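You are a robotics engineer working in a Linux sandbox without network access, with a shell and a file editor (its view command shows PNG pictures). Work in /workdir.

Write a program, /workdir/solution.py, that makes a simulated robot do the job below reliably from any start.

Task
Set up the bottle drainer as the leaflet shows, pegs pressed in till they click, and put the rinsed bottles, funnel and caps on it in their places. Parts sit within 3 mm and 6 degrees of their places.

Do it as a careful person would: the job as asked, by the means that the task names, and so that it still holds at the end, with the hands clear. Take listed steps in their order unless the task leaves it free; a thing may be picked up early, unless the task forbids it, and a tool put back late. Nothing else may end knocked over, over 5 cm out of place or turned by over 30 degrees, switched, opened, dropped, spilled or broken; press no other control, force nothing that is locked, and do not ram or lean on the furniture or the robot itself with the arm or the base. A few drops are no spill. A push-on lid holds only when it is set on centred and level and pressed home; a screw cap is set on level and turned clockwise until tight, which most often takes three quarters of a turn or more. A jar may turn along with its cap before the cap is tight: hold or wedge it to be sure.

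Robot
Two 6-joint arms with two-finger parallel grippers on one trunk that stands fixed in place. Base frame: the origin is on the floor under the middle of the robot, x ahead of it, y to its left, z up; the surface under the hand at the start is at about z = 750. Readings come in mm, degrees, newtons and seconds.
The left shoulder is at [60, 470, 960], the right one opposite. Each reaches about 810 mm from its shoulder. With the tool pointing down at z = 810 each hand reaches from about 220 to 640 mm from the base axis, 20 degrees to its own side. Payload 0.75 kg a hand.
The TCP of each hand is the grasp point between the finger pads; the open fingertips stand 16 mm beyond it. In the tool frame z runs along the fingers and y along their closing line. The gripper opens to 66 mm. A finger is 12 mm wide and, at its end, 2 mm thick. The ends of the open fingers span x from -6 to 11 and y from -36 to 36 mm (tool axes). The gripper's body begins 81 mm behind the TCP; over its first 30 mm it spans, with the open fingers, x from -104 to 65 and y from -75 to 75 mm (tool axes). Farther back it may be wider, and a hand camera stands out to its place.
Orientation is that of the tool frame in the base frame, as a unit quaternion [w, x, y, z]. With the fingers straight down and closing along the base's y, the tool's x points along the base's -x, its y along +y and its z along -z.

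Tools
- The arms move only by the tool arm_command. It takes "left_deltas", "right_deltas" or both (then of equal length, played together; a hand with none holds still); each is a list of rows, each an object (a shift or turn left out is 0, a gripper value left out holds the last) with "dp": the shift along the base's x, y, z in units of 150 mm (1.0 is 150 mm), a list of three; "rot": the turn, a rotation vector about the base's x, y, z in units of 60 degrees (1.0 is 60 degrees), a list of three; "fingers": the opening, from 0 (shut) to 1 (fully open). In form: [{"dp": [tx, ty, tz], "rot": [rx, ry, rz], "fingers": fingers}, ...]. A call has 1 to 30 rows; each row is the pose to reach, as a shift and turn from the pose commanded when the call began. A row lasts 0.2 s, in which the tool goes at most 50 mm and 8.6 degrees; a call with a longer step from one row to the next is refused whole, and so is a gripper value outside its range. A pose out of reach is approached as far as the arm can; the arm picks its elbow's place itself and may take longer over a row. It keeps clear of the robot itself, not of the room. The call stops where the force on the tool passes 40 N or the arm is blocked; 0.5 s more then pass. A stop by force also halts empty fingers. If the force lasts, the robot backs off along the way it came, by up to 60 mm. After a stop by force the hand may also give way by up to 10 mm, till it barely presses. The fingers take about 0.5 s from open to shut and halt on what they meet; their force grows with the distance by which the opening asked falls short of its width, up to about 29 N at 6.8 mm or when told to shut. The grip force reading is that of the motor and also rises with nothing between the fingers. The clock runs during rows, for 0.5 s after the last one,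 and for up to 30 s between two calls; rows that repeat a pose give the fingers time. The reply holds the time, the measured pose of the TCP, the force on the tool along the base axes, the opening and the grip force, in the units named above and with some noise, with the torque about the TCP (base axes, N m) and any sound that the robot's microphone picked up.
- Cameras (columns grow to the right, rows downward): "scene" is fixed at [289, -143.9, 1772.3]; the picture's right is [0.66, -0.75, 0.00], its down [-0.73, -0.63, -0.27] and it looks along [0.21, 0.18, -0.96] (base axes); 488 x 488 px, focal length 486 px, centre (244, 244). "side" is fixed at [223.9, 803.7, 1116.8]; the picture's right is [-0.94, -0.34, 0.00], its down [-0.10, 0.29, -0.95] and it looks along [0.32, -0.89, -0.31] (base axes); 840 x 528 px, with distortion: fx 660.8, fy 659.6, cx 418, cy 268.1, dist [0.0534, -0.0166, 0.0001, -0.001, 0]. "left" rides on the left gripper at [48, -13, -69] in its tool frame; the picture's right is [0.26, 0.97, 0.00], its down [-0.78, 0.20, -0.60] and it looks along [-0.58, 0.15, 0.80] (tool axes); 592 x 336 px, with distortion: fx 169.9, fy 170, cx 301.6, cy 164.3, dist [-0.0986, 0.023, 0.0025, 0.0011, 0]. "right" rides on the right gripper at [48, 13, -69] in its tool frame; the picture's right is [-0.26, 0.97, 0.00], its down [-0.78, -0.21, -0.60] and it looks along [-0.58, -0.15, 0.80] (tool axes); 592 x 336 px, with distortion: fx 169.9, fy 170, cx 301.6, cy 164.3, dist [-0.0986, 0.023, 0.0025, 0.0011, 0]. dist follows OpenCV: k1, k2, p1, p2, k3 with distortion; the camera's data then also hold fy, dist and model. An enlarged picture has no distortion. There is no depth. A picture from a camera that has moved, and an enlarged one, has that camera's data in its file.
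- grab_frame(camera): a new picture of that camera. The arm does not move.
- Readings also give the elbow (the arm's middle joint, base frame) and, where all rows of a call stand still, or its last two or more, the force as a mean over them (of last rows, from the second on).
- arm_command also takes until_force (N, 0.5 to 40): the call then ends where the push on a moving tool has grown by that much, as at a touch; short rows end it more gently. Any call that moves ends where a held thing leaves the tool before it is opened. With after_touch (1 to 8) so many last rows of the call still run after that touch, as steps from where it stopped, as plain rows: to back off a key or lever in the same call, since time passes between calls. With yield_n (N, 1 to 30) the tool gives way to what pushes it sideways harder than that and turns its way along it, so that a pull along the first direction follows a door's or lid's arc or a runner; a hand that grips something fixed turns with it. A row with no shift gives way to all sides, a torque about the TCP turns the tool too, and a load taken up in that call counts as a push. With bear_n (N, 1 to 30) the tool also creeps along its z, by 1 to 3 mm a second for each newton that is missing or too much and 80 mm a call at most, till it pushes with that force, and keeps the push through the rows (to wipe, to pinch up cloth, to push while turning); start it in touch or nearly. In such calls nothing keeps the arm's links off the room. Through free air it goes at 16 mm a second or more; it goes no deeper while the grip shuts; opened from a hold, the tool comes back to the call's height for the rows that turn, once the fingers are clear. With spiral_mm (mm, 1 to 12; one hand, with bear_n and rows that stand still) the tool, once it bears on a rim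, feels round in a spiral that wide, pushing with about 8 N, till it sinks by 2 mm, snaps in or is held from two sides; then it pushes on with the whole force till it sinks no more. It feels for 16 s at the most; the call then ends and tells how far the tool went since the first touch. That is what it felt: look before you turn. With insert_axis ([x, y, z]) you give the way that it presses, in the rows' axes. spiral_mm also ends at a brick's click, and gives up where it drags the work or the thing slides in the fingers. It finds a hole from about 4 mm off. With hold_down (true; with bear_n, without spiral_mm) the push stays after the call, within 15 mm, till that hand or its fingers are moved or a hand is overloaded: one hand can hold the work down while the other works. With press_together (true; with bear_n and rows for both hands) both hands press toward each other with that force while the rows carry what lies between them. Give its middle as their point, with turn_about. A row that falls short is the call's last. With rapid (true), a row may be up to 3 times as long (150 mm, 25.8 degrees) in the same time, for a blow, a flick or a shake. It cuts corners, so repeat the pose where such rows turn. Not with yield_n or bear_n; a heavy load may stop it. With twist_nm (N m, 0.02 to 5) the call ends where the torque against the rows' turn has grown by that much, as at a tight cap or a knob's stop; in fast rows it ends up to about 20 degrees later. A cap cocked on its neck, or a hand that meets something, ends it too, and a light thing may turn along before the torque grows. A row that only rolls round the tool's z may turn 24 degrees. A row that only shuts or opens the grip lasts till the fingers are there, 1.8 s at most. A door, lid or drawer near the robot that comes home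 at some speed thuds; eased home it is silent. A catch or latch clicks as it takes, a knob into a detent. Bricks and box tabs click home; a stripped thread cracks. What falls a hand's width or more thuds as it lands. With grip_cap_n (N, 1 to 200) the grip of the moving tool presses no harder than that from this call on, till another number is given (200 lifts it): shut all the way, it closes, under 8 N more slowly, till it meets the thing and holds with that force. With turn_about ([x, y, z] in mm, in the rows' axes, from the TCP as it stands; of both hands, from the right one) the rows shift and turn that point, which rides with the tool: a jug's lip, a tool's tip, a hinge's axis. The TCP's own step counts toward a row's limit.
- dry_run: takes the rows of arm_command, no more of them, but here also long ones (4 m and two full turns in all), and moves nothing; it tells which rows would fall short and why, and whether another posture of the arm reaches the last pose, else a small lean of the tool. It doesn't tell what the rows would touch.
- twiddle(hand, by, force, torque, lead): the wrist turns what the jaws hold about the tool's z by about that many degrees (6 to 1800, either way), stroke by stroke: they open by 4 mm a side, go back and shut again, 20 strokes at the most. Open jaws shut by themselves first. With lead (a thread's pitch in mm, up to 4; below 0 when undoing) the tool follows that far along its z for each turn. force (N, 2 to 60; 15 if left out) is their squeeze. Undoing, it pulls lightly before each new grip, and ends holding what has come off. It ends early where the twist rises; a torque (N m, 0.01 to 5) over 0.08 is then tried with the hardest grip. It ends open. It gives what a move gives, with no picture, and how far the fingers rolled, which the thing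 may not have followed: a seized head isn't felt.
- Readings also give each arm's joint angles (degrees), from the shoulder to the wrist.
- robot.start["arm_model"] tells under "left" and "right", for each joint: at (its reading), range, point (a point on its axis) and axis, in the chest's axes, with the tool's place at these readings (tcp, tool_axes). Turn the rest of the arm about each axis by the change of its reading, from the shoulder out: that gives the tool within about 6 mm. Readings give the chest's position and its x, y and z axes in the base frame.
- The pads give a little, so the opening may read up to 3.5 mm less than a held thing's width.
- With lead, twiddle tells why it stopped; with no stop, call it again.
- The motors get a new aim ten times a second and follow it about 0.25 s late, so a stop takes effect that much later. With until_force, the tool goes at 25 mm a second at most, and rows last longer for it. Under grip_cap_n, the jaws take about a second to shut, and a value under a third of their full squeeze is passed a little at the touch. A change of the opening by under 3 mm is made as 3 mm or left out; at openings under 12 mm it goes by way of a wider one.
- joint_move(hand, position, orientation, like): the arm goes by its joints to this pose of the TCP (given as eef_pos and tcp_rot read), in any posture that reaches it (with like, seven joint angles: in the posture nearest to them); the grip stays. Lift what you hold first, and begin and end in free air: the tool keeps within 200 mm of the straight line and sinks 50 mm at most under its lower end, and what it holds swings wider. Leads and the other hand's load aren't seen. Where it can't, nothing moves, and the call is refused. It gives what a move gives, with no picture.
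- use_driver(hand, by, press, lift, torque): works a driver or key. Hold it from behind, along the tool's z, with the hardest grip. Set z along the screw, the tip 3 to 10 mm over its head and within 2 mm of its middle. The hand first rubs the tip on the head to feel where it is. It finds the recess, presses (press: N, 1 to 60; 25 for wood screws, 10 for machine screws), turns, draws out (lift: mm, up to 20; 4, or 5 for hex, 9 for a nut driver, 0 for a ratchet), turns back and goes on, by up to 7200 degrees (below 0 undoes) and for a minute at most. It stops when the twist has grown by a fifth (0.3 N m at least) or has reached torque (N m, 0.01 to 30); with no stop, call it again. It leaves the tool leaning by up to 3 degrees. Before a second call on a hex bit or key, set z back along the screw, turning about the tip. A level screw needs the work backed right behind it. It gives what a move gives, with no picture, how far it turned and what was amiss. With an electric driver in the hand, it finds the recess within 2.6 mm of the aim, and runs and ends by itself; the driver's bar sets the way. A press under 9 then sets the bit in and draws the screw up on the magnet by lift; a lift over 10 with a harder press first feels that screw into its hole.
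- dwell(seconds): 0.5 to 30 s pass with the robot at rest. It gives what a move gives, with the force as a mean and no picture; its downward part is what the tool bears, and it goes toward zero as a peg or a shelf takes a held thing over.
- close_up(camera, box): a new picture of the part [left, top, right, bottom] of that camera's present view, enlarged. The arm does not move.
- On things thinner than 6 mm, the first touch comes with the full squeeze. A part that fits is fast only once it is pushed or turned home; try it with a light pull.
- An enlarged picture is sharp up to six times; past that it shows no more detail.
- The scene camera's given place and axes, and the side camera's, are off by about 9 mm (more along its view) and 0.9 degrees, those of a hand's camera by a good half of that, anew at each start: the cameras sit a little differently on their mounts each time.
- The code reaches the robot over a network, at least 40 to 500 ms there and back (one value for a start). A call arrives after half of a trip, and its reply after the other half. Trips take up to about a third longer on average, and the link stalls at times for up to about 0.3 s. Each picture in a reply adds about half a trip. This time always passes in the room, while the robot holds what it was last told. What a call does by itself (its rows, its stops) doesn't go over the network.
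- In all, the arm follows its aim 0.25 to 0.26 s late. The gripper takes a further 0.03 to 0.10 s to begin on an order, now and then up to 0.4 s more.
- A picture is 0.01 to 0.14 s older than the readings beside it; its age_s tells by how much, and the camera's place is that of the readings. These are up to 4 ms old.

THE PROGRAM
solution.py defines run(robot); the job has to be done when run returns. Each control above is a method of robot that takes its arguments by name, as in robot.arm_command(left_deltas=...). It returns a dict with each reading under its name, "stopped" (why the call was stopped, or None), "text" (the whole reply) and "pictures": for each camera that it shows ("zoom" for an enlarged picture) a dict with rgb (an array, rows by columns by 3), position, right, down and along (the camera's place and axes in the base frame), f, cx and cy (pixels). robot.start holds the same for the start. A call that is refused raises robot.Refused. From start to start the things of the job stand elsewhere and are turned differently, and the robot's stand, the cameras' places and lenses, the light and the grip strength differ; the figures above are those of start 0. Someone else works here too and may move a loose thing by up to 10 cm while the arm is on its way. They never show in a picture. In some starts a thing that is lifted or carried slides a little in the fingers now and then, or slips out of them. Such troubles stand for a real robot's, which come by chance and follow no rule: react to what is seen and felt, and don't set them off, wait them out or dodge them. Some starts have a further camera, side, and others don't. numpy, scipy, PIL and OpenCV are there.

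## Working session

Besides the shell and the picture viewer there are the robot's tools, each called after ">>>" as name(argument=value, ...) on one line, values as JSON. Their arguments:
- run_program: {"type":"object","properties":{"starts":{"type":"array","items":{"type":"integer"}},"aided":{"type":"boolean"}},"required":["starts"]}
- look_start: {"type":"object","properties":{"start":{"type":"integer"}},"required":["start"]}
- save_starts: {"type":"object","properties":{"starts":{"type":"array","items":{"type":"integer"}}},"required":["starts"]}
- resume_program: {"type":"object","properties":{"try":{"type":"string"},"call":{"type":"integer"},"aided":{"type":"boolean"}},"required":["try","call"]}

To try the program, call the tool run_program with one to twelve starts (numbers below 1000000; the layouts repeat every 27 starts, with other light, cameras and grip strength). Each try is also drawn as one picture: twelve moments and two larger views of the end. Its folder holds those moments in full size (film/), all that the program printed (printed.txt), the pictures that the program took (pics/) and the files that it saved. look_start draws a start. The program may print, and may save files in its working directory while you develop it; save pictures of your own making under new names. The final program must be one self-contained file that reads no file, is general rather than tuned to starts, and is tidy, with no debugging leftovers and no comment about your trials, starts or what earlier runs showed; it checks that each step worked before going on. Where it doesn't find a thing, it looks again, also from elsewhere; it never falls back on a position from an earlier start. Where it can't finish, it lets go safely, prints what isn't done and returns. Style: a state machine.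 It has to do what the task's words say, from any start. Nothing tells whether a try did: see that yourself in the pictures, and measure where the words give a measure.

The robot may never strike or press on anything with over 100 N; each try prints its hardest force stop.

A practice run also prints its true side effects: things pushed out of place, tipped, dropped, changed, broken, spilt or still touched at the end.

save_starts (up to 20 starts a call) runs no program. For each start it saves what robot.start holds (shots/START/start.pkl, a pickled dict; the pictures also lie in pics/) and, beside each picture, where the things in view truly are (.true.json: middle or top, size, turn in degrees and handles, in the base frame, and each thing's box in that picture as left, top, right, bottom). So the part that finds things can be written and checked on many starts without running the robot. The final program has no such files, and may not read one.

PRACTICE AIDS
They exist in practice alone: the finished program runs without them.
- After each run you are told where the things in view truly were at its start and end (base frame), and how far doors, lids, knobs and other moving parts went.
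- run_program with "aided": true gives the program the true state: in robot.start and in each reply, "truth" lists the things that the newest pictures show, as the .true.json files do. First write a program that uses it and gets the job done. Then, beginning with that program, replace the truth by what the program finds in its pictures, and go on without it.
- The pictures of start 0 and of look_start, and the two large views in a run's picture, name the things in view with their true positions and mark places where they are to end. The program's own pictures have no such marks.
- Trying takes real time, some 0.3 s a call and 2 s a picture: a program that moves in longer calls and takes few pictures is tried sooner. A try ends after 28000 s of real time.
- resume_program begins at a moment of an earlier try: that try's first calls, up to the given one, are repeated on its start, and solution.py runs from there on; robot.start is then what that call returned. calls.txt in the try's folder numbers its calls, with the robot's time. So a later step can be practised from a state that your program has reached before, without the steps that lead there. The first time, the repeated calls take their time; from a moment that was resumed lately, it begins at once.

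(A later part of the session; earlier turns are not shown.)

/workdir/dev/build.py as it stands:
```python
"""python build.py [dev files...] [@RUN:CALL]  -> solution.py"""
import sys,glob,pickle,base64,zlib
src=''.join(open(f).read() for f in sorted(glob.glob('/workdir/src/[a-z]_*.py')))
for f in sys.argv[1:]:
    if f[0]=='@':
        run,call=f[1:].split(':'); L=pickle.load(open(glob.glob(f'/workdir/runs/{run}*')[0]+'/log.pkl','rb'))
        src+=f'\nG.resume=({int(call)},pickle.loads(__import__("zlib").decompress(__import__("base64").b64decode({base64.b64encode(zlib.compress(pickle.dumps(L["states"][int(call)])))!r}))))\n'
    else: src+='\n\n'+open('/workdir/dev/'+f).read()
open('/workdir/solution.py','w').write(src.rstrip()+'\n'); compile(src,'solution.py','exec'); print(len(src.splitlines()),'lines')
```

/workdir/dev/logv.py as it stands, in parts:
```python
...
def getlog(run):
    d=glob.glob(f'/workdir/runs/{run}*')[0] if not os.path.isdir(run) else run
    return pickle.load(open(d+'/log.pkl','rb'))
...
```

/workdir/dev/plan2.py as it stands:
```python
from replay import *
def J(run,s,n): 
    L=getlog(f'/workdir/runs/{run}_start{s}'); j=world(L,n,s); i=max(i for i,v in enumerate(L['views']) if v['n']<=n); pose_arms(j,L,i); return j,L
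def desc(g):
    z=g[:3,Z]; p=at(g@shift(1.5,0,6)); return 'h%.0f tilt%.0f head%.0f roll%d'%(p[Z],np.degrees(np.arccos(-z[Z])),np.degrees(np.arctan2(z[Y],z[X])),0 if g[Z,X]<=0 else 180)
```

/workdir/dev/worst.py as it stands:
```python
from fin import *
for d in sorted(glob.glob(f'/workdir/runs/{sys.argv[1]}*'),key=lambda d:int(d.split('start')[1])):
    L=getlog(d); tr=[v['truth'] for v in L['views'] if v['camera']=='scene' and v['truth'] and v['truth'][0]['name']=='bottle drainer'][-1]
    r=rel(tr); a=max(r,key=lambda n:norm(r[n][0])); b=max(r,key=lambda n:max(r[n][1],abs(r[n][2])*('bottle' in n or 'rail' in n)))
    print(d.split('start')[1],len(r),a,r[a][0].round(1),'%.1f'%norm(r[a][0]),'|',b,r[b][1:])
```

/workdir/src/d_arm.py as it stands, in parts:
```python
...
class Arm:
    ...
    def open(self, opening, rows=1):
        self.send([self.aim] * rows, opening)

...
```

```bash
cd /workdir; grep -v "fit#" runs/035_start150/trace.txt | sed -n '/== fetch funnel/,/== fetch .*bottle/p' | cut -c1-200 | head -90; cat dev/e8.py; cat dev/replay.py
```

```text
[282 451] == fetch funnel  cpu 30
[282 451]     plan cost 3.4 left h60 tilt60 head0 roll0 passing
[284 461]     settle left 2 err [-0.52  0.55 -1.01 -0.09  0.03 -0.17] q [ -47.   48.   78.   83.   38. -109.]
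[286 463]     steer left err [-0.18  1.05  0.34  0.07  0.04 -0.09]
[287 465]     steer left err [ 0.53 -0.08 -1.18  0.13  0.26  0.01]
[288 466]     gripped left 17.3 N 30.8
[289 468] == relay funnel left h60 tilt60 head0 roll0 cpu 32
[291 480]     settle left 2 err [-0.51  0.48 -1.1   0.1   0.02 -0.24] q [-24.  46.  80. -85.  42. 114.]
[293 486]     settle left 2 err [-1.19  0.45 -0.58  0.05  0.15 -0.12] q [-24.  46.  80. -85.  42. 114.]
[294 487]     steer left err [0.74 0.98 0.21 0.03 0.09 0.12]
[296 491] == fetch funnel  cpu 36
[296 491]     plan cost 9.3 left h60 tilt40 head0 roll180 passing
[298 500]     settle left 2 err [-1.02  0.02 -1.06  0.08  0.06 -0.2 ] q [-25.  42.  77. -48.  42. -99.]
[300 502]     steer left err [-0.62  0.28 -0.96 -0.01  0.02 -0.23]
[301 504]     steer left err [0.28 0.31 0.53 0.17 0.13 0.24]
[302 505]     gripped left 17.3 N 30.9
[303 506] == relay funnel left h61 tilt40 head-0 roll180 cpu 38
[304 512]     settle left 1 err [ 1.25 -0.46  0.56 -0.29 -0.23 -0.1 ] q [ -27.   46.   69.  -45.   43. -104.]
[305 514]     settle left 1 err [-0.44 -0.23 -0.42 -0.07  0.09 -0.11] q [ -27.   46.   69.  -45.   43. -105.]
[306 516]     steer left err [-0.46 -0.37  1.14 -0.16  0.06 -0.18]
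[308 520] == fetch funnel  cpu 41
[308 520]     plan cost 9.3 left h49 tilt30 head15 roll0 passing
[309 527]     settle left 1 err [-0.29  0.16 -1.44 -0.04  0.31 -0.03] q [-31.  41.  74. -24.  39.  45.]
[311 529]     steer left err [ 0.64 -0.37  1.05  0.28 -0.22 -0.1 ]
[312 531]     steer left err [-1.48  0.11 -0.49  0.25  0.24 -0.16]
[313 533]     gripped left 17.0 N 30.9
[314 534] == relay funnel left h51 tilt30 head15 roll0 cpu 43
[315 540]     settle left 1 err [ 0.38  0.26 -0.66 -0.1  -0.03 -0.03] q [-32.  46.  66. -22.  41.  42.]
[317 545]     settle left 2 err [-0.19 -0.01  0.52 -0.1   0.16 -0.11] q [-32.  46.  66. -22.  42.  42.]
[318 547]     steer left err [ 1.18  1.17 -0.27  0.08 -0.05  0.31]
[320 551] == seek funnel  cpu 45
[325 560] == fetch funnel  cpu 45
[325 560]     plan cost 9.6 left h49 tilt30 head45 roll0 passing
[326 565]     settle left 1 err [-1.48  0.27 -1.39  0.24  0.19 -0.16] q [-38.  40.  77.   5.  33. -11.]
[328 567]     steer left err [-0.52  0.28 -0.5   0.25  0.2  -0.19]
[329 570]     steer left err [ 0.55  0.06 -0.91  0.01 -0.01 -0.09]
[330 571]     gripped left 17.3 N 31.1
[331 572] == relay funnel left h51 tilt31 head45 roll0 cpu 47
[332 578]     settle left 1 err [ 0.44 -0.96 -1.05  0.21 -0.17 -0.09] q [-32.  46.  66. -22.  41.  42.]
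[334 584]     settle left 2 err [ 0.53  0.15  0.09 -0.31  0.03  0.08] q [-32.  46.  66. -23.  41.  42.]
[335 586]     steer left err [ 1.47  0.66  0.33  0.05 -0.11  0.01]
[337 590] == seek funnel  cpu 50
[341 592] == fetch funnel  cpu 50
[341 592]     plan cost 9.4 left h60 tilt40 head105 roll180 passing
[343 602]     settle left 2 err [ 0.2   0.38 -1.61  0.03  0.09 -0.08] q [-47.  42.  76.  43.  41. 106.]
[345 604]     steer left err [-1.    0.57 -0.09  0.18  0.06  0.17]
[346 606]     steer left err [-0.37  0.1  -0.08  0.31  0.03 -0.05]
[347 607]     gripped left 17.3 N 31.2
[348 609] == relay funnel left h60 tilt40 head105 roll180 cpu 52
[350 623]     settle left 2 err [ 0.17  0.03 -0.19 -0.13 -0.07 -0.14] q [ -27.   46.   69.  -45.   43. -104.]
[351 626]     settle left 1 err [ 0.45  0.69 -0.5  -0.17 -0.07  0.26] q [ -27.   45.   70.  -45.   42. -104.]
[352 628]     steer left err [ 0.51  0.69  0.04 -0.16  0.04  0.01]
[354 631] == seek funnel  cpu 55
[358 635] == fetch funnel  cpu 55
[358 635]     plan cost 9.3 left h49 tilt50 head180 roll0 passing
[359 641]     settle left 1 err [-0.34  0.6  -1.57  0.18  0.16 -0.04] q [-50.  42.  84.  67.  38. -99.]
[361 643]     steer left err [-0.82  0.69 -0.52  0.37  0.1  -0.02]
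[362 646]     steer left err [ 0.44  0.91 -0.25 -0.07  0.01  0.23]
[363 647]     gripped left 17.7 N 31.0
[364 648] == relay funnel left h49 tilt50 head180 roll0 cpu 57
[365 658]     settle left 1 err [-0.2  -0.53  0.06 -0.23 -0.19 -0.16] q [-26.  46.  76. -67.  39.  97.]
[367 664]     settle left 2 err [ 0.01  0.61 -1.24  0.11  0.04  0.09] q [-26.  46.  76. -66.  39.  96.]
[368 666]     steer left err [-0.46  1.36  0.74  0.16  0.14  0.18]
[370 669] == seek funnel  cpu 60
[374 672] == fetch funnel  cpu 60
[374 672]     plan cost 9.4 left h60 tilt50 head165 roll0 passing
[375 679]     settle left 1 err [ 0.5   1.06 -1.31 -0.02  0.13  0.01] q [-19.  49.  68. -60.  57. 103.]
[377 681]     steer left err [-1.43  0.02 -1.16  0.09  0.03 -0.15]
[378 682]     steer left err [-0.82  0.63 -0.21  0.13  0.03 -0.13]
[379 684]     gripped left 16.3 N 31.1
[380 685] == relay funnel left h60 tilt50 head165 roll0 cpu 62
[381 691]     settle left 1 err [ 0.12 -0.05  0.65 -0.21 -0.24  0.08] q [-26.  45.  76. -65.  39.  95.]
[382 693]     settle left 1 err [ 0.32  0.28  0.9   0.    0.13 -0.2 ] q [-25.  45.  75. -64.  40.  94.]
[383 696]     steer left err [ 0.51  1.44 -0.32  0.13 -0.06  0.17]
[385 699] == seek funnel  cpu 64
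[389 702] == fetch funnel  cpu 65
[389 702]     plan cost 9.4 left h49 tilt50 head-105 roll0 passing
[390 708]     settle left 1 err [ 0.34  1.05 -0.56  0.05  0.   -0.19] q [-53.  49.  70.  57.  54. -99.]
[392 710]     steer left err [-0.01  1.   -0.66  0.09  0.1  -0.09]
[393 712]     steer left err [-0.45 -0.03 -0.78  0.17  0.15 -0.08]
[394 713]     gripped left 16.3 N 30.8
[395 714] == relay funnel left h51 tilt50 head-105 roll0 cpu 66
[397 726]     settle left 2 err [ 0.73 -0.35  0.41 -0.07 -0.38 -0.03] q [-26.  46.  76. -67.  39.  97.]
[398 729]     settle left 1 err [ 0.4   0.8   0.3  -0.08  0.07 -0.01] q [-25.  46.  76. -66.  39.  97.]
[399 731]     steer left err [-0.52  1.05  0.31 -0.    0.4   0.03]
[401 734] == fetch green bottle  cpu 70
from plan2 import *
L=getlog('028_start127')
n=[k for k,s in L['states'].items() if s['state']=='relay'][0]
j=world(L,n+1,127); a=j.left; R=j.room; t=j.thing
for x in j.arms: x.q=[c for c in L['calls'] if c['n']<=n and c['h']==x.name][-1]['q']
print(min(s.pose[X,3] for s in R.trays)-R.centre[0])
for tries in range(3):
    t.tries=tries; a.held=t; t.pose=None
    tool,t.pose=R.relay(a); a.held=None; t.relayed=True
    m,p=R.fetching(j.arms,t); print((at(t.pose)-at(R.deck)).round(),(at(t.pose)[:2]-R.centre).round(),m.cost,m.arm.name,desc(m.grip),p)
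"""Replays logged looks with the present source."""
from fin import *
import types
class Stub: pass
def world(L,n,start):
    """A job as it stood at the last state change before call n."""
    r=Stub(); r.start=load(start%27); j=Job(r); st=L['states'][max(k for k in L['states'] if k<n)]
    by={t.name:t for t in j.room.things}
    for a in j.arms:
        d=dict(st['arms'][a.name]); h=d.pop('held'); vars(a).update(d); a.held=h and by[h]; a.errors=np.r_[a.errors,0,0][:17]
    j.room.deck=st['deck']; j.room.centre=st['centre']; j.eyes.scene=st['scene']; j.eyes.white=st['white']
    for k,v in st['solids'].items(): setattr(j.room,k,[Solid(*s) for s in v])
    for t in j.room.things: t.pose,t.seat,t.slot,t.done,t.tries,t.clicked=st["things"][t.name]
    j.thing=st['thing'] and by[st['thing']]; j.state=st['state']; j.used=[]
    def look(camera,points,whole=False):
        i=[i for i in j.ids if L['views'][i]['camera']==camera][0]; v=mkview(L,i,white=j.eyes.white[camera]); v.id=i
        v.hide_balls(np.concatenate([arm.balls(load=False)+[0,0,0,1.5 if arm.name==camera else 4] for arm in j.arms]))
        j.used.append(v); return v
    j.eyes.look=look
    return j
def pose_arms(j,L,i):
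    for a in j.arms: a.q=L['views'][i]['q'][a.name]; a.opening=L['views'][i]['opening'][a.name]
def true_offset(L,ids,thing,near):
    """True offset of the thing's middle from its place, tilt and turn"""
    tr=[t for i in ids for t in L['views'][i]['truth'] or []]; d=[t for t in tr if t['name']=='bottle drainer']
    name={'peg':'long peg','rail':'cap rail','cap':'rinsed cap','funnel':'small funnel'}.get(thing.shape.kind,'rinsed '+thing.name)
    c=[t for t in tr if t['name']==name and norm(t['centre']-near)<25]
    if not d or not c or 'short' in thing.name: return None
    t=min(c,key=lambda t:norm(t['centre']-near)); D=shift(*d[0]['centre'][:2],DECK)@spin(Z,d[0]['yaw']+90)
    return np.r_[at(inv(D@thing.place@shift(thing.shape.middle))@shift(t['centre'])),min(t['tilt'],180-t['tilt']),(t['yaw']-d[0]['yaw']+90)%180-90]
def compares(run,start):
    """Yields (job, arm, logged fit, index) for each three-camera comparison"""
    L=getlog(f'/workdir/runs/{run}_start{start}')
    for k,f in enumerate(L['fits']):
        if len(f['views'])>1 and f['shape']!='DRAINER' and L['views'][f['views'][0][0]+1]['camera']=='scene':
            i=f['views'][0][0]; j=world(L,L['views'][i]['n'],start); j.ids=[i,i+1,i+2]; pose_arms(j,L,i); arm=getattr(j,L['views'][i]['camera'])
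            if j.state=='adjust': j.thing.seat=None; arm.held=j.thing
            if arm.held: arm.grip=inv(arm.tool())@f['guess']
            j.L=L; j.true=true_offset(L,j.ids,j.thing,carry(f['pose'],[j.thing.shape.middle])[0])
            yield j,arm,f,k
def est(deck,thing,pose):
    e=inv(deck@thing.place)@pose
    return np.r_[carry(e,[thing.shape.middle])[0]-thing.shape.middle,np.degrees(np.arccos(min(1,e[2,2]))),(yaw(e)+90)%180-90]
STARTS=[0,1,2,3,4,6,8,10,13,15,18,19]
```

```bash
cd /workdir/dev; export OMP_NUM_THREADS=1 OPENBLAS_NUM_THREADS=1; python build.py; cat > e11.py <<'EOF'
from plan2 import *
L=getlog('035_start150')
last=None
for i,v in enumerate(L['views'][:40]) if isinstance(L['views'],list) else list(L['views'].items())[:40]:
    d=[t for t in v['truth'] or [] if t['name']=='bottle drainer']
    if d: print(i,v['n'],v['camera'],np.round(d[0]['centre'],1),round(d[0]['yaw'],1))
for c in L['calls']:
    if 36<=c['n']<=68: print({k:(np.round(v,1) if isinstance(v,np.ndarray) else v) for k,v in c.items() if k in('n','h','f','force','stopped','opening','pos','name')})
EOF
python e11.py 2>&1 | cut -c1-200 | head -80; cat plan2.py | head -30; tail -30 ../runs/035_start150/printed.txt | cut -c1-200; ls ../runs/035_start150 ../runs/035_start150/film | head -40
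```

```text
2095 lines
0 5 scene [ 591. -105.  762.] -92.0
1 6 scene [ 591. -105.  762.] -92.0
2 7 scene [ 591. -105.  762.] -92.0
3 8 scene [ 591. -105.  762.] -92.0
4 9 scene [ 591. -105.  762.] -92.0
5 11 right [ 591. -105.  762.] -92.0
6 13 right [ 591. -105.  762.] -92.0
7 15 right [ 591. -105.  762.] -92.0
8 17 right [ 591. -105.  762.] -92.0
9 19 right [ 591. -105.  762.] -92.0
10 21 right [ 591. -105.  762.] -92.0
11 24 left [ 591. -105.  762.] -92.0
12 26 left [ 591. -105.  762.] -92.0
13 28 left [ 591. -105.  762.] -92.0
14 30 left [ 591. -105.  762.] -92.0
15 32 left [ 591. -105.  762.] -92.0
16 35 left [ 591. -105.  762.] -92.0
17 37 scene [ 591. -105.  762.] -92.0
18 38 scene [ 591. -105.  762.] -92.0
19 39 scene [ 591. -105.  762.] -92.0
20 40 scene [ 591. -105.  762.] -92.0
21 41 scene [ 591. -105.  762.] -92.0
22 51 scene [542. -99. 762.] -84.0
23 52 scene [542. -99. 762.] -84.0
24 54 scene [542. -99. 762.] -84.0
25 55 scene [542. -99. 762.] -84.0
26 56 scene [542. -99. 762.] -84.0
27 57 scene [542. -99. 762.] -84.0
28 58 scene [542. -99. 762.] -84.0
29 69 scene [ 503. -106.  762.] -84.0
30 70 scene [ 503. -106.  762.] -84.0
31 71 scene [ 503. -106.  762.] -84.0
32 72 scene [ 503. -106.  762.] -84.0
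33 73 scene [ 503. -106.  762.] -84.0
34 75 right [ 503. -106.  762.] -84.0
35 83 scene [ 503. -106.  762.] -84.0
36 84 left [ 503. -106.  762.] -84.0
37 85 right [ 503. -106.  762.] -84.0
38 89 scene [ 503. -106.  762.] -84.0
39 90 left [ 503. -106.  762.] -84.0
{'n': 36, 'h': 'left', 'opening': 66.0}
{'n': 42, 'h': 'right', 'opening': 25.8}
{'n': 43, 'h': 'right', 'opening': 25.8}
{'n': 44, 'h': 'right', 'opening': 25.8}
{'n': 45, 'h': 'right', 'opening': 25.8}
{'n': 46, 'h': 'right', 'opening': 0.0}
{'n': 48, 'h': 'right', 'opening': 25.8}
{'n': 49, 'h': 'right', 'opening': 25.8}
{'n': 53, 'h': 'right', 'opening': 25.8}
{'n': 59, 'h': 'right', 'opening': 25.8}
{'n': 60, 'h': 'right', 'opening': 25.8}
{'n': 61, 'h': 'right', 'opening': 25.8}
{'n': 62, 'h': 'right', 'opening': 25.8}
{'n': 63, 'h': 'right', 'opening': 10.2}
{'n': 64, 'h': 'right', 'opening': 10.2}
{'n': 65, 'h': 'right', 'opening': 10.2}
{'n': 66, 'h': 'right', 'opening': 26.2}
{'n': 67, 'h': 'right', 'opening': 26.2}
{'n': 68, 'h': 'right', 'opening': 26.2}
from replay import *
def J(run,s,n): 
    L=getlog(f'/workdir/runs/{run}_start{s}'); j=world(L,n,s); i=max(i for i,v in enumerate(L['views']) if v['n']<=n); pose_arms(j,L,i); return j,L
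def desc(g):
    z=g[:3,Z]; p=at(g@shift(1.5,0,6)); return 'h%.0f tilt%.0f head%.0f roll%d'%(p[Z],np.degrees(np.arccos(-z[Z])),np.degrees(np.arctan2(z[Y],z[X])),0 if g[Z,X]<=0 else 180)
SUMMARY done 17/18; 46 draw_near None: the fingers did not close on the wall of the drainer | 125 redo middle long peg [2.55 1.09]
../runs/035_start150:
calls.txt
film
film.png
log.pkl
pics
printed.txt
solution.py
trace.txt

../runs/035_start150/film:
00_0s.png
01_45s.png
02_102s.png
03_152s.png
04_224s.png
05_310s.png
06_479s.png
07_659s.png
08_813s.png
09_958s.png
10_1182s.png
11_1333s.png
```

```bash
cd /workdir; cat src/f_eyes.py; grep -n "FUNNEL" src/b_shapes.py
```

```text
# ---------------------------------------------------------------- looking

RESTING = [8, 8, .8, .4, .4, 5]         # how far a guess may be off: along and about x, y and z
LEANING = [8, 8, 5, 6, 6, 6]
UNMOVED = [2, 2, 2, 3, 3, 3]
STEADY = [1, .7, 1, .7, 1, 1]
IN_HAND = [4, 1, 4, 1.5, 5, 3]
SLIPPED = [8, 1, 8, 3, 8, 5]
SEATED = [3, 3, 2, 3, 3, 5]
LEANING_ONLY = [.2, .2, .2, 2, 2, .1]
SUNK = {'peg': 1.3, 'rail': 0}          # up to what height over its floor a thing's contour does not show
SURE = .65                              # the support of a fit that has found its thing
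ARMS_APART = 2, .6                      # by how much the two arms may disagree, in mm and degrees
FLAT = [3, 3, .5, .03, .03, 1]          # the deck in the scene camera, in the idle hand's and in the working hand's
ASKEW = [3, 3, 1.5, .3, .3, 1]
CLOSE_BY = [2, 2, 1.5, .25, .25, .3]
WORKPLACE = (480, -50), (190, 200)      # the middle and half size of where the drainer may stand
REGIONS = {'left': ((-260, 160), (90, 480)), 'middle': ((-260, 160), (-200, 200)), 'right': ((-270, 140), (-480, -90))}


class Eyes:
    """Takes pictures and finds things in them."""

    def __init__(self, robot, arms, room):
        self.robot, self.arms, self.room = robot, {arm.name: arm for arm in arms}, room
        self.scene = camera_pose(robot.start['pictures']['scene'])
        self.white = {camera: np.array([212., 212., 192.]) for camera in ('scene', 'left', 'right')}

    def look(self, camera, points, whole=False):
        """A view of some points, enlarged as far as they allow; the arms are masked out."""
        pose = self.scene if camera == 'scene' else self.arms[camera].camera()
        first = self.robot.start['pictures'][camera]
        size, local = np.array(first['rgb'].shape[1::-1]), carry(inv(pose), points)
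        local[:, Z] = np.maximum(local[:, Z], np.abs(local[:, :2]).max(1) / 2)
        pixels = cv2.projectPoints(local, np.zeros(3), np.zeros(3), lens(first), first.get('dist'))[0][:, 0]
        low, high = np.clip(pixels.min(0) - 8, 0, size), np.clip(pixels.max(0) + 8, 0, size)
        half = size * max(((high - low) / size).max(), 1 / 6) / 2
        if whole or half[X] > .42 * size[X]:
            picture = self.robot.grab_frame(camera=camera)['pictures'][camera]
        else:
            middle = np.clip((low + high) / 2, half + .01, size - half - .01)
            picture = self.robot.close_up(camera=camera, box=[*middle - half, *middle + half])['pictures']['zoom']
        view = View(picture, pose, self.white[camera])
        view.camera = camera
        view.hide_balls(np.concatenate([arm.balls(load=False) + [0, 0, 0, 1.5 if arm.name == camera else 4]
                                        for arm in self.arms.values()]))
        return view

    def without_clutter(self, view, thing=None, point=None, deck=None):
        """The view with the other things masked out, or those that may cover a thing at a point or blend with it."""
        cover = np.zeros(view.clear.shape, np.uint8)
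        for other in self.room.things:
            pose = self.room.pose(other, deck)
            if pose is not None and (thing is None or other not in (thing, thing.base)):
                middle = carry(pose, [other.shape.middle])[0]
                if (point is None or other.colour == thing.colour
                        or norm(middle - at(view.pose)) < norm(point - at(view.pose))):
                    cover |= view.silhouette(other.shape, pose)
        return view.masked(cover, 5)

    def fit(self, views, thing, guess, spread, reach=6.0):
        """Fits a thing; where a hand holds it, spread is along that tool's axes."""
        middle, about, squeeze = carry(guess, [thing.shape.middle])[0], None, np.eye(4)
        for arm in self.arms.values():
            if arm.held is thing:
                about, squeeze = arm.tool(), arm.squeeze(thing.shape, guess)
        views = [self.without_clutter(view, thing, middle) for view in views]
        floor = self.room.floor(middle) + SUNK[thing.shape.kind] if thing.shape.kind in SUNK else 0
        return Fit(views, thing.shape, thing.colour, guess, spread, about, reach, squeeze, floor)

    def best_fit(self, views, thing, starts):
        """Fits a thing from one start after the other; near the first it is likelier to be, most so in a slot."""
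        def merit(fit):
            off = thing.shape.apart(fit.pose, starts[0][0])
            astray = .15 * ramp(off, 1, 6) + (thing.slot is not None) * ramp(off, 6, 16)
            return fit.support * ramp(fit.seen, 0, 40) - astray
        return best_of((self.fit(views, thing, *start) for start in starts), merit, .85)

    def fit_loose(self, views, thing, guess, spread=RESTING):
        nearby = [(shift(offset) @ guess, spread, 3.5) for offset in grid([0, -6, 6], [0, -6, 6], [0])]
        return self.best_fit(views, thing, [(guess, np.minimum(spread, UNMOVED), 3), (guess, spread, 6)] + nearby
                             + [(guess, LEANING, 9)])

    def fit_seated(self, views, thing):
        """Fits a thing on the drainer; a peg that is home can only lean."""
        pose = self.room.pose(thing)
        if thing.clicked:
            views = [self.without_clutter(view, thing, at(pose)) for view in views]
            return Fit(views, thing.shape, thing.colour, pose, LEANING_ONLY, pose, 4, floor=DECK + SUNK['peg'])
        return self.fit_loose(views, thing, pose, SEATED)

    def fit_held(self, views, arm, spread=IN_HAND):
        """Fits what a hand holds, also where it has swung or slid between the fingers."""
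        swung = [(arm.tool() @ spin(Y, swing) @ arm.grip, SLIPPED, 13) for swing in (0, 10, -10, 22, -22, 36, -36)]
        return self.best_fit(views, arm.held, [(arm.load(), spread, 1 + spread[X]), (arm.load(), IN_HAND, 3)] + swung)

    def fit_deck(self, view, guess, spread, reach):
        return Fit([self.without_clutter(view, deck=guess)], DRAINER, 'white', guess, spread, guess, reach)

    def search_deck(self, view, known, middle, half, turns, spread):
        """Finds the drainer in a view: where it was known to be, or else within a rectangle."""
        hits = spot(view, DRAINER, 'white', shift(0, 0, DECK) @ spin(Z, turns), middle, half)
        if not any(thing.seat is not None for thing in self.room.things):
            self.white[view.camera] = whiteness(view, hits[0][1])
            view.rgb = (view.raw / self.white[view.camera]).astype(np.float32)
        shakes = np.random.default_rng(0).normal(0, np.multiply(spread, [.25, .25, .7, 1, 1, .6]), (16, 6))
        guesses = [] if known is None else [known]
        guesses += [pose @ shake for shake in [np.eye(4), *twist(shakes)] for _, pose in hits[:3]]
        return best_of((self.fit_deck(view, pose, spread, 12) for pose in guesses), lambda fit: fit.support, .92)

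    def find_drainer(self, camera):
        """Whether a camera finds the drainer; the scene camera's first sight of it also levels that camera."""
        room, first = self.room, self.room.deck is None
        middle, half = WORKPLACE if first else (room.centre - [45, 0], (75, 130))
        view = self.look(camera, grid([240, 740], [-340, 250], [TABLE]))
        tilted = first or camera != 'scene'
        free = np.array([1, 1, tilted, tilted, tilted, 1]) + .03
        turns = np.arange(-24, 25, 4) + (0 if first else yaw(room.deck))
        fit = self.search_deck(view, room.deck, middle, half, turns, free * [15, 15, 12, 1, 1, 4])
        fit = self.fit_deck(self.look(camera, around(DRAINER, fit.pose, 15)), fit.pose, free * [5, 5, 9, 1, 1, 2], 4)
        if fit.support < .75 or fit.seen < 80:
            return False
        room.deck = level(fit.pose, DECK)
        if first:
            room.centre = at(room.deck)[:2]
            self.scene = room.deck @ inv(fit.pose) @ self.scene if camera == 'scene' else self.scene
        return True

    def bounds(self, name):
        return np.array(REGIONS[name], float) + self.room.centre[:, None]

    def region(self, name, camera='scene'):
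        """A view of a part of the table, with its middle and half size."""
        limits = self.bounds(name)
        return self.look(camera, grid(*limits, [TABLE, TABLE + 60])), limits.mean(1), np.ptp(limits, axis=1) / 2 - 20

    def find_tray(self, region, shape, colour):
        view, middle, half = region
        hits = spot(view, shape, colour, shift(0, 0, TRAY_RIM) @ spin(Z, np.arange(-12, 13, 3)), middle, half)
        fits = [Fit([view], shape, colour, pose, [8, 8, 2, .4, .4, 6], reach=5) for _, pose in hits[:3]]
        pose = max(fits, key=lambda fit: fit.support).pose
        self.room.add_tray(shape, pose)
        return pose

    def search(self, regions, thing, fallen, enough, ceiling=np.inf):
        """The pose of a thing in some regions, on a spot where nothing known lies; None if it is not there."""
        shape, fits = thing.shape, []
        for view, middle, half in regions:
            rests = shift(0, 0, TRAY) @ attitudes(shape, fallen)
            hits = spot(self.without_clutter(view), shape, thing.colour, rests, middle, half, 3)
            for score, pose in hits[:12 if fallen else 6]:
                centre = carry(pose, [shape.middle])
                seen = view.back(view.project(centre)[0], centre[0, Z] + self.room.floor(centre[0]) - TRAY)
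                if score > .15 and seen[0, Z] < ceiling:
                    fits.append(self.fit([view], thing, shift((seen - centre)[0]) @ pose, RESTING, reach=5))
        fits = [fit for fit in fits if fit.seen > 40 and fit.support > enough and self.room.admits(shape, fit.pose)]
        return max(fits, key=lambda fit: fit.support).pose if fits else None

    def find_trays(self, regions):
        """Puts the trays and the pegs' holder in the room; gives the poses of the parts tray and the holder."""
        self.room.trays = []
        self.find_tray(regions['left'], BOTTLE_TRAY, 'black')
        tray = self.find_tray(regions['right'], PARTS_TRAY, 'blue')
        holder = level(tray, HOLDER_TOP) @ shift(69, 0, 0)
        holder = level(Fit([regions['right'][0]], HOLDER, 'black', holder, RESTING).pose, HOLDER_TOP)
        self.room.trays += [solid.placed(holder) for solid in HOLDER.solids]
        return tray, holder

    def find_parts(self):
        """Finds whatever is neither in its place nor in a hand: as it was laid out, or as it has fallen.

        One camera cannot tell a cap from the white drainer's corners, so loose caps are looked for only below it.
        """
        room, regions = self.room, {name: self.region(name) for name in REGIONS}
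        tray, holder = self.find_trays(regions)
        held = [arm.held for arm in self.arms.values()]
        loose_things = [thing for thing in room.things if thing.seat is None and thing not in held]
        for thing in loose_things:
            thing.pose = None if thing.slot is None else holder @ shift(0, thing.slot, 0)
            if thing.tries and thing.pose is None:
                fit = self.fit_loose(regions['middle'][:1], thing, room.deck @ thing.place, SEATED)
                thing.seat = inv(room.deck) @ fit.pose if fit.support > .75 and fit.seen > 30 else None
        for fallen, enough in ((False, .75), (True, .75), (True, .6)):
            for thing in loose_things:
                if room.pose(thing) is None and (fallen or thing.shape.kind != 'peg'):
                    names = regions if fallen else ['right' if thing.shape in (CAP, RAIL) else 'left']
                    ceiling = DECK + 4 if thing.shape is CAP else np.inf
                    thing.pose = self.search([regions[name] for name in names], thing, fallen, enough, ceiling)
                    thing.fallen = fallen
        if not room.backdrop:
            room.add_backdrop(tray)

    def find_fallen(self, thing, spot, guess):
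        """The pose of a thing near a spot, from three cameras, however it lies or leans; None if it is not there."""
        space = np.r_[spot[:2], TABLE] + grid(*[np.arange(-150, 151, 4)] * 2, np.arange(4, 140, 4))
        views = [self.look(camera, space[::997]) for camera in ('scene', 'left', 'right')]
        for view in views:
            view.doubt = ARMS_APART

        def guesses():
            yield guess
            for view in views:
                yield self.search([(view, spot[:2], (150, 150))], thing, True, .6)
            poses = hunt([self.without_clutter(view) for view in views], thing.shape, thing.colour, space)
            yield from poses[self.room.admits(thing.shape, poses)][:10]

        def fits():
            for pose in (pose for pose in guesses() if pose is not None):
                for spread in (RESTING, LEANING, LEANING, LEANING):
                    fit = self.fit(views, thing, pose, spread, 5)
                    yield fit
                    if spread is LEANING:
                        pose = fit.pose
                        if fit.support < .45:
                            break

        def merit(fit):
            return fit.support * ramp(fit.seen, 0, 80) * self.room.admits(thing.shape, fit.pose)
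        best = best_of(fits(), merit, .88)
        return best.pose if best and merit(best) > .72 else None

    def compare(self, arm, thing, pose):
        """Three cameras' views of a thing near the deck, shifted so that they agree on where the deck is."""
        room, found = self.room, False
        points = np.r_[around(DRAINER, room.deck, 0), around(thing.shape, pose, 5)]
        height = carry(pose, [thing.shape.middle])[0, Z] - DECK
        views = [self.look(camera, points, camera == arm.name) for camera in ('scene', arm.partner.name, arm.name)]
        for view, spread, least in zip(views, (FLAT, ASKEW, CLOSE_BY), (60, 60, 80)):
            fit = self.fit_deck(view.masked(view.silhouette(thing.shape, pose), 15), room.deck, spread, 2 * spread[X])
            own = view.camera == arm.name
            if fit.seen > least and fit.support > .75:
                if not found and (view.camera == 'scene' or norm(at(fit.pose) - at(room.deck)) > 3):
                    room.deck = level(fit.pose, DECK)
                view.pose, found = room.deck @ inv(fit.pose) @ view.pose, True
                view.doubt = (.5, .15) if own else (.5 + .007 * height, .5)
            else:
                view.doubt = (.8, .25) if own else ARMS_APART
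        if not found:
            raise Trouble('the drainer is not where it was')
        return views
158:FUNNEL = Shape('funnel', [turned((0, 28.5), (6, 28.5), (38, 9)), turned((37, 9), (66, 9))], 24, 18)
202:    things = back + [rail] + front + [Thing('funnel', FUNNEL, 'red', back[1].place, back[1])]
```

```bash
cd /workdir/dev; export OMP_NUM_THREADS=1 OPENBLAS_NUM_THREADS=1; python worst.py 035 2>&1 | cut -c1-220 | tail -30; for s in 141 142 143 144 145 146 148 149 150 151 160 180; do echo $s $(grep SUMMARY ../runs/035_start$s/printed.txt | cut -c1-420); done
```

```text
141 15 cap 3 [ 0.7  2.2 -0.5] 2.3 | orange bottle (0, -2.0)
142 15 cap 2 [ 0.3 -2.2 -0.5] 2.3 | green bottle (0, 2.0)
143 15 yellow bottle [-1.1 -1.4 -1. ] 2.0 | purple bottle (1, -2.0)
144 15 purple bottle [ 0.  -1.1 -1. ] 1.5 | yellow bottle (0, -2.0)
145 15 cap 1 [ 2.8 -0.5 -0.5] 2.9 | green bottle (0, -3.0)
146 15 yellow bottle [ 0.4  1.3 -1. ] 1.7 | pink bottle (0, -1.0)
148 15 cap rail [ 1.  -1.6 -1. ] 2.1 | purple bottle (0, 1.0)
149 15 funnel [-1.3  2.1 -0.5] 2.5 | green bottle (0, -4.0)
150 14 green bottle [-1.1  1.6 -1. ] 2.2 | yellow bottle (0, -2.0)
151 15 cap 2 [ 1.4  1.6 -0.5] 2.2 | green bottle (0, -5.0)
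160 15 cap 1 [ 1.5 -1.8 -0.5] 2.4 | pink bottle (0, -1.0)
180 14 cap 1 [ 1.  -1.  -0.5] 1.5 | yellow bottle (0, -2.0)
141 SUMMARY done 18/18; 70 redo left long peg [2.79 1.21] | 248 redo right short peg [2.7 1.61] | 279 fetch funnel: the funnel is not where it was | 610 redo cap 2 [1.97 0.05] | 627 redo cap 2 [1.96 0.23]
142 SUMMARY done 18/18; 506 fetch cap 2: the cap 2 is not where it was | 661 redo green bottle [2.04 3.51] | 683 redo green bottle [2.7 2.76] | 708 redo green bottle [2.24 1.81]
143 SUMMARY done 18/18; 68 redo left long peg [2.67 1.17]
144 SUMMARY done 18/18; 72 redo left long peg [4.44 1.93] | 142 redo right long peg [4.19 1.8 ]
145 SUMMARY done 18/18; 74 redo left long peg [3.24 1.4 ] | 117 redo middle long peg [2.48 1.07] | 260 redo right short peg [2.57 1.54]
146 SUMMARY done 18/18; 97 redo middle long peg [5.69 2.44] | 339 redo green bottle [0.93 5.1 ] | 557 redo cap 1 [2.15 0.11]
148 SUMMARY done 18/18; 99 redo middle long peg [3.1 1.36] | 264 fetch funnel: the funnel is not where it was | 349 redo green bottle [2.63 3.25] | 369 redo green bottle [2.23 1.21]
149 SUMMARY done 18/18; 68 redo left long peg [4.98 2.17] | 108 redo middle long peg [2.68 1.2 ] | 243 redo middle short peg [2.37 1.45] | 673 redo cap 5 [2.38 0.8 ]
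150 SUMMARY done 17/18; 46 draw_near None: the fingers did not close on the wall of the drainer | 125 redo middle long peg [2.55 1.09]
151 SUMMARY done 18/18; 98 redo left long peg [3.52 1.53] | 153 redo middle long peg [3.59 1.56] | 198 redo right long peg [3.4 1.47] | 260 press left short peg: the left short peg did not snap in | 284 redo left short peg [2.25 1.34] | 301 redo left short peg [3.67 2.16] | 552 redo orange bottle [3.98 3. ] | 576 redo orange bottle [2.54 1.72] | 602 redo orange bottle [2.73 2.07] | 761 redo cap 3 [2.19 0.7 ] | 779 redo
160 SUMMARY done 18/18; 94 redo middle long peg [3.27 1.42] | 131 press right long peg: the right long peg did not snap in | 154 redo right long peg [2.27 0.99] | 173 fetch cap rail: the right arm did not get there: stopped in row 4 (right hand): the held thing left the tool; the commanded pose is now the measured one | 472 align orange bottle: the orange bottle has slid in the fingers
180 SUMMARY done 17/18; 125 redo right long peg [4.07 1.76] | 621 fetch cap 5: the cap 5 is jammed on the rim of its tray | 33s d14 z1 t1 o30.9 | 58s d14 z1 t1 o31.1 | 84s d14 z3 t1 o30.9 | 109s d22 z1 t0 o32.3 | 135s d22 z1 t0 o32.1 | 160s d22 z2 t0 o32.1 | 186s d22 z2 t1 o32.1 | 212s d22 z1 t0 o32.3 | 237s d22 z1 t0 o32.1 | 262s d22 z2 t0 o32.1 | 288s d22 z2 t1 o32.1 | 313s d22 z1 t1 o32.3 | 339s d22 z2 t1 o32.3 | 364s
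```

```bash
cd /workdir; for s in 151 149 145; do echo "--- $s"; awk '/== fetch green bottle/{f=1} /== fetch orange bottle/{f=0} f' runs/035_start$s/trace.txt | grep -v settle | grep -E "==|BIG|redo|check|TROUBLE" | cut -c1-170 | tail -14; awk '/== review/{f=1} f' runs/035_start$s/trace.txt | grep -E "green" | cut -c1-170 | tail -2; done; cat dev/worst.py
```

```text
--- 151
[468 793]     fit#416 BIG_BOTTLE pink ['scene', 'right', 'left'] sup 0.89/341 [ 0.4  0.7 -0.7  0.2  0.2 -0.1]
[468 793] == lower pink bottle left h107 tilt75 head8 roll180 cpu 39
[472 796]     fit#420 BIG_BOTTLE pink ['scene', 'right', 'left'] sup 0.85/339 [-0.2  0.1  0.  -0.1 -0.1  0.3]
[474 803] == set_down pink bottle left h107 tilt75 head8 roll180 cpu 39
[480 808]     fit#424 BIG_BOTTLE pink ['scene', 'right', 'left'] sup 0.90/334 [ 0.7  0.4  0.5  0.1 -0.5 -0.1]
[480 808] == let_go pink bottle left h106 tilt75 head8 roll180 cpu 39
[482 814] == check pink bottle  cpu 39
[485 814]     fit#428 BIG_BOTTLE pink ['scene', 'right', 'left'] sup 0.94/481 [-0.7 -0.4 -0.2 -0.2  0.  -0.3]
[485 814] == fetch purple bottle  cpu 39
[491 830] == align purple bottle left h73 tilt90 head-174 roll0 cpu 40
[500 845] == lower purple bottle left h73 tilt90 head10 roll0 cpu 41
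[506 854] == set_down purple bottle left h73 tilt90 head10 roll0 cpu 41
[511 857] == let_go purple bottle left h73 tilt90 head11 roll0 cpu 41
[513 863] == check purple bottle  cpu 41
[878 1376]     fit#709 BIG_BOTTLE green ['scene', 'left', 'right'] sup 0.95/438 [-0.2 -0.2  0.1  0.2 -0.  -3.3]
[878 1376]     seated green bottle sup 0.95/438 [ 0.3  0.1  0.3  0.1 -0.5 -5. ]
--- 149
[714 1074]     fit#643 BIG_BOTTLE green ['scene', 'left', 'right'] sup 0.29/353 [-8.   1.8 -8.8 -1.3  8.   6.8]
[718 1076]     fit#647 BIG_BOTTLE green ['scene', 'left', 'right'] sup 0.89/244 [-0.2 -0.1  0.   0.1 -0.1  1.6]
[718 1076] == lower green bottle right h108 tilt34 head1 roll0 cpu 82
[722 1079]     fit#651 BIG_BOTTLE green ['scene', 'left', 'right'] sup 0.88/243 [-0.  -0.1 -0.   0.  -0.4  0.7]
[724 1084] == set_down green bottle right h108 tilt34 head1 roll0 cpu 82
[731 1089]     fit#655 BIG_BOTTLE green ['scene', 'left', 'right'] sup 0.88/228 [-0.1 -0.1  0.3 -0.1  0.4 -0.4]
[731 1089] == let_go green bottle right h108 tilt34 head1 roll0 cpu 82
[733 1093] == check green bottle  cpu 82
[736 1093]     fit#659 BIG_BOTTLE green ['scene', 'left', 'right'] sup 0.88/341 [-0.2 -0.2  0.3 -0.2 -0.3 -2.5]
[736 1093] == review None  cpu 82
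[741 1101]     fit#664 BIG_BOTTLE green ['scene', 'left', 'right'] sup 0.89/390 [ 0.4 -0.1  0.4 -0.5  1.8 -1.3]
[741 1101]     fit#665 BIG_BOTTLE green ['scene', 'left', 'right'] sup 0.92/391 [ 0.3 -0.2  0.4 -0.7  1.9 -1.4]
[741 1101]     fit#666 BIG_BOTTLE pink ['scene', 'left', 'right'] sup 0.92/458 [-0.1 -0.   0.   0.1  0.3  0.8]
[741 1101] == finish None  cpu 83
[741 1101]     fit#665 BIG_BOTTLE green ['scene', 'left', 'right'] sup 0.92/391 [ 0.3 -0.2  0.4 -0.7  1.9 -1.4]
[741 1101]     seated green bottle sup 0.92/391 [-2.8 -1.6  0.7 -0.8  1.7 -4.3]
--- 145
[372 701] == lower pink bottle right h103 tilt64 head6 roll0 cpu 41
[376 705]     fit#370 BIG_BOTTLE pink ['scene', 'left', 'right'] sup 0.96/264 [-0.  -0.  -0.1  0.   0.1 -1.5]
[378 712] == set_down pink bottle right h103 tilt64 head8 roll0 cpu 41
[382 714]     fit#374 BIG_BOTTLE pink ['scene', 'left', 'right'] sup 0.96/248 [-0.  -0.1  0.2  0.   0.1 -0.6]
[382 714] == let_go pink bottle right h103 tilt65 head8 roll0 cpu 41
[384 720] == check pink bottle  cpu 41
[387 720]     fit#378 BIG_BOTTLE pink ['scene', 'left', 'right'] sup 0.91/441 [ 0.2  0.2  0.3  0.2 -0.1 -0.7]
[387 720] == fetch purple bottle  cpu 41
[394 744] == hand_over purple bottle left h38 tilt90 head-174 roll180 cpu 43
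[405 775] == align purple bottle right h69 tilt65 head6 roll0 cpu 43
[415 788] == lower purple bottle right h69 tilt65 head9 roll0 cpu 44
[421 798] == set_down purple bottle right h69 tilt65 head9 roll0 cpu 44
[427 805] == let_go purple bottle right h69 tilt65 head9 roll0 cpu 44
[429 808] == check purple bottle  cpu 44
[670 1263]     fit#551 BIG_BOTTLE green ['scene', 'left', 'right'] sup 0.95/474 [-0.1 -0.1 -0.7 -0.4 -0.4 -0.1]
[670 1263]     seated green bottle sup 0.95/474 [ 0.6 -0.4 -0.6 -0.1 -0.6 -3.1]
from fin import *
for d in sorted(glob.glob(f'/workdir/runs/{sys.argv[1]}*'),key=lambda d:int(d.split('start')[1])):
    L=getlog(d); tr=[v['truth'] for v in L['views'] if v['camera']=='scene' and v['truth'] and v['truth'][0]['name']=='bottle drainer'][-1]
    r=rel(tr); a=max(r,key=lambda n:norm(r[n][0])); b=max(r,key=lambda n:max(r[n][1],abs(r[n][2])*('bottle' in n or 'rail' in n)))
    print(d.split('start')[1],len(r),a,r[a][0].round(1),'%.1f'%norm(r[a][0]),'|',b,r[b][1:])
```

```bash
cd /workdir/dev; export OMP_NUM_THREADS=1 OPENBLAS_NUM_THREADS=1; cat > e12.py <<'EOF'
from plan2 import *
for run,s in (('035',151),('035',149),('035',145)):
    L=getlog(f'{run}_start{s}'); last=None; print('--',s)
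    for i,v in enumerate(L['views']):
        g=[t for t in v['truth'] or [] if t['name']=='rinsed green bottle']; d=[t for t in v['truth'] or [] if t['name']=='bottle drainer']
        if g and d and g[0]['centre'][2]<850 and g[0]['centre'][2]>840 and g[0]['tilt']>170:
            now=(tuple(np.round(g[0]['centre'])),g[0]['yaw'],g[0]['tilt'],d[0]['yaw'])
            st=L['states'][max(k for k in L['states'] if k<=v['n'])]
            if now!=last: print(v['n'],st['state'],st['thing'],[float(x) for x in now[0]],now[1:])
            last=now
EOF
python e12.py; grep -E "seated green" ../runs/035_start151/trace.txt
```

```text
-- 151
438 set_down green bottle [535.0, -37.0, 847.0] (-97.0, 180, -92.0)
440 let_go green bottle [535.0, -36.0, 847.0] (-97.0, 180, -92.0)
443 check green bottle [536.0, -36.0, 845.0] (-97.0, 180, -92.0)
-- 149
360 set_down green bottle [528.0, -171.0, 847.0] (-82.0, 179, -83.0)
365 check green bottle [528.0, -171.0, 845.0] (-82.0, 180, -83.0)
729 set_down green bottle [528.0, -171.0, 848.0] (-87.0, 180, -83.0)
734 check green bottle [528.0, -171.0, 845.0] (-87.0, 180, -83.0)
-- 145
344 check green bottle [504.0, -245.0, 844.0] (-100.0, 180, -97.0)
[445 750]     seated green bottle sup 0.87/333 [ 0.5  0.1  0.2 -0.1 -0.4 -1.7]
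[878 1376]     seated green bottle sup 0.95/438 [ 0.3  0.1  0.3  0.1 -0.5 -5. ]
```

```bash
cd /workdir/dev; export OMP_NUM_THREADS=1 OPENBLAS_NUM_THREADS=1; awk '/== review/{f=1} f' ../runs/035_start149/trace.txt | grep -E "==|green|TROUBLE|plan" | cut -c1-150| head -24; cat > e13.py <<'EOF'
from plan2 import *
import re
rows=[]
for d in sorted(glob.glob('/workdir/runs/028*')+glob.glob('/workdir/runs/034*')+glob.glob('/workdir/runs/035*')):
    L=getlog(d)
    for line in open(d+'/trace.txt'):
        m=re.match(r'\[(\d+) \d+\]\s+seated (\w+ bottle) sup (\S+)/(\d+) \[(.*)\]',line)
        if m:
            n=int(m[1]); e=np.array(m[5].split(),float)
            vs=[v for v in L['views'] if n-3<=v['n']<=n and v['truth']]
            g=[t for v in vs for t in v['truth'] if t['name']=='rinsed '+m[2]]; dd=[t for v in vs for t in v['truth'] if t['name']=='bottle drainer']
            st=L['states'][max(k for k in L['states'] if k<n)]['state']
            if g and dd: rows.append((d[-12:],n,st,m[2],e[5],(g[0]['yaw']-dd[0]['yaw']+90)%180-90,float(m[3])))
for st in ('check','review'):
  for c in ('green','pink','orange','purple','yellow'):
    a=np.array([r[4:6] for r in rows if r[2]==st and r[3].startswith(c) and r[6]>.7]); dlt=a[:,0]-a[:,1]
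    print(st,c,len(a),'est-true mean %.2f sd %.2f max %.1f | true mean %.2f sd %.2f'%(dlt.mean(),dlt.std(),np.abs(dlt).max(),a[:,1].mean(),a[:,1].std()))
print([r for r in rows if abs(r[4]-r[5])>2.2])
EOF
python e13.py
```

```text
[690 1032] == review None  cpu 79
[696 1042]     fit#612 BIG_BOTTLE green ['scene', 'left', 'right'] sup 0.92/391 [-0.5 -0.5  0.3 -0.6  1.2 -1.9]
[696 1042]     seated green bottle sup 0.92/391 [-3.2 -1.6  0.5 -0.6  1.8 -0.1]
[696 1042] == survey None  cpu 80
[703 1051] == fetch green bottle  cpu 81
[703 1051]     plan cost 0.6 right h106 tilt35 head6 roll0 
[705 1058]     fit#631 BIG_BOTTLE green ['right'] sup 0.99/164 [ 0.4  0.6 -0.1  0.7 -1.1 -0.3]
[709 1068] == align green bottle right h108 tilt35 head6 roll0 cpu 81
[714 1074]     fit#635 BIG_BOTTLE green ['scene', 'left', 'right'] sup 0.90/243 [ 1.1 -0.2 -0.8 -0.  -1.1  2.9]
[714 1074]     fit#636 BIG_BOTTLE green ['scene', 'left', 'right'] sup 0.91/244 [ 1.1 -0.2 -0.8 -0.  -1.1  2.9]
[714 1074]     fit#637 BIG_BOTTLE green ['scene', 'left', 'right'] sup 0.91/242 [ 0.9 -0.2 -0.7  0.  -1.2  4.8]
[714 1074]     fit#638 BIG_BOTTLE green ['scene', 'left', 'right'] sup 0.91/244 [  9.9   1.8  -1.7   2.6 -10.8   4.6]
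[714 1074]     fit#639 BIG_BOTTLE green ['scene', 'left', 'right'] sup 0.90/242 [-8.1 -2.1 -1.3 -2.5  8.5  5. ]
[714 1074]     fit#640 BIG_BOTTLE green ['scene', 'left', 'right'] sup 0.91/242 [ 20.3   4.1  -5.    5.5 -22.4   4.4]
[714 1074]     fit#641 BIG_BOTTLE green ['scene', 'left', 'right'] sup 0.83/250 [-18.1  -4.2  -4.3  -4.6  20.1  -0. ]
[714 1074]     fit#642 BIG_BOTTLE green ['scene', 'left', 'right'] sup 0.44/257 [ 28.5   5.2 -10.6   4.2 -29.   -1.7]
[714 1074]     fit#643 BIG_BOTTLE green ['scene', 'left', 'right'] sup 0.29/353 [-8.   1.8 -8.8 -1.3  8.   6.8]
[718 1076]     fit#647 BIG_BOTTLE green ['scene', 'left', 'right'] sup 0.89/244 [-0.2 -0.1  0.   0.1 -0.1  1.6]
[718 1076] == lower green bottle right h108 tilt34 head1 roll0 cpu 82
[722 1079]     fit#651 BIG_BOTTLE green ['scene', 'left', 'right'] sup 0.88/243 [-0.  -0.1 -0.   0.  -0.4  0.7]
[724 1084] == set_down green bottle right h108 tilt34 head1 roll0 cpu 82
[731 1089]     fit#655 BIG_BOTTLE green ['scene', 'left', 'right'] sup 0.88/228 [-0.1 -0.1  0.3 -0.1  0.4 -0.4]
[731 1089] == let_go green bottle right h108 tilt34 head1 roll0 cpu 82
[733 1093] == check green bottle  cpu 82
check green 49 est-true mean 0.08 sd 0.89 max 3.3 | true mean -1.31 sd 2.15
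check pink 38 est-true mean 0.17 sd 0.84 max 2.3 | true mean -0.47 sd 1.27
check orange 40 est-true mean 0.23 sd 0.97 max 2.6 | true mean -0.53 sd 1.02
check purple 38 est-true mean -0.08 sd 1.38 max 3.4 | true mean -0.58 sd 1.23
check yellow 53 est-true mean 0.08 sd 0.74 max 1.8 | true mean -0.83 sd 1.37
review green 39 est-true mean -0.13 sd 0.60 max 2.5 | true mean -1.67 sd 3.66
review pink 39 est-true mean 0.42 sd 0.60 max 1.7 | true mean -0.51 sd 1.15
review orange 38 est-true mean 0.73 sd 0.93 max 2.6 | true mean -0.39 sd 1.20
review purple 39 est-true mean 0.39 sd 1.23 max 3.2 | true mean -0.64 sd 1.14
review yellow 38 est-true mean -0.48 sd 1.07 max 4.2 | true mean -0.42 sd 2.99
[('028_start122', 419, 'check', 'purple bottle', np.float64(-2.4), 1.0, 0.96), ('028_start126', 1020, 'review', 'orange bottle', np.float64(5.3), 3.0, 0.93), ('028_start126', 1020, 'review', 'yellow bottle', np.float64(11.8), 16.0, 0.93), ('028_start126', 1117, 'check', 'pink bottle', np.float64(1.3), -1.0, 0.95), ('028_start126', 1173, 'check', 'purple bottle', np.float64(1.5), -1.0, 0.88), ('028_start127', 590, 'check', 'purple bottle', np.float64(-0.4), -3.0, 0.88), ('028_start127', 872, 'review', 'purple bottle', np.float64(-0.0), -3.0, 0.92), ('028_start130', 347, 'check', 'green bottle', np.float64(-0.7), -4.0, 0.95), ('028_start131', 658, 'review', 'purple bottle', np.float64(2.2), -1.0, 0.91), ('034_start133', 582, 'review', 'yellow bottle', np.float64(-4.7), -2.0, 0.89), ('034_start139', 394, 'check', 'purple bottle', np.float64(1.3), -1.0, 0.87), ('034_start147', 660, 'review', 'green bottle', np.float64(-1.5), 1.0, 0.9), ('035_start142', 380, 'check', 'purple bottle', np.float64(1.5), -1.0, 0.93), ('035_start142', 623, 'review', 'purple bottle', np.float64(1.4), -1.0, 0.91), ('035_start142',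 736, 'review', 'purple bottle', np.float64(1.5), -1.0, 0.9), ('035_start143', 648, 'review', 'orange bottle', np.float64(1.6), -1.0, 0.96), ('035_start144', 625, 'review', 'yellow bottle', np.float64(0.3), -2.0, 0.92), ('035_start151', 445, 'check', 'green bottle', np.float64(-1.7), -5.0, 0.87), ('035_start151', 626, 'check', 'orange bottle', np.float64(3.6), 1.0, 0.94)]
```

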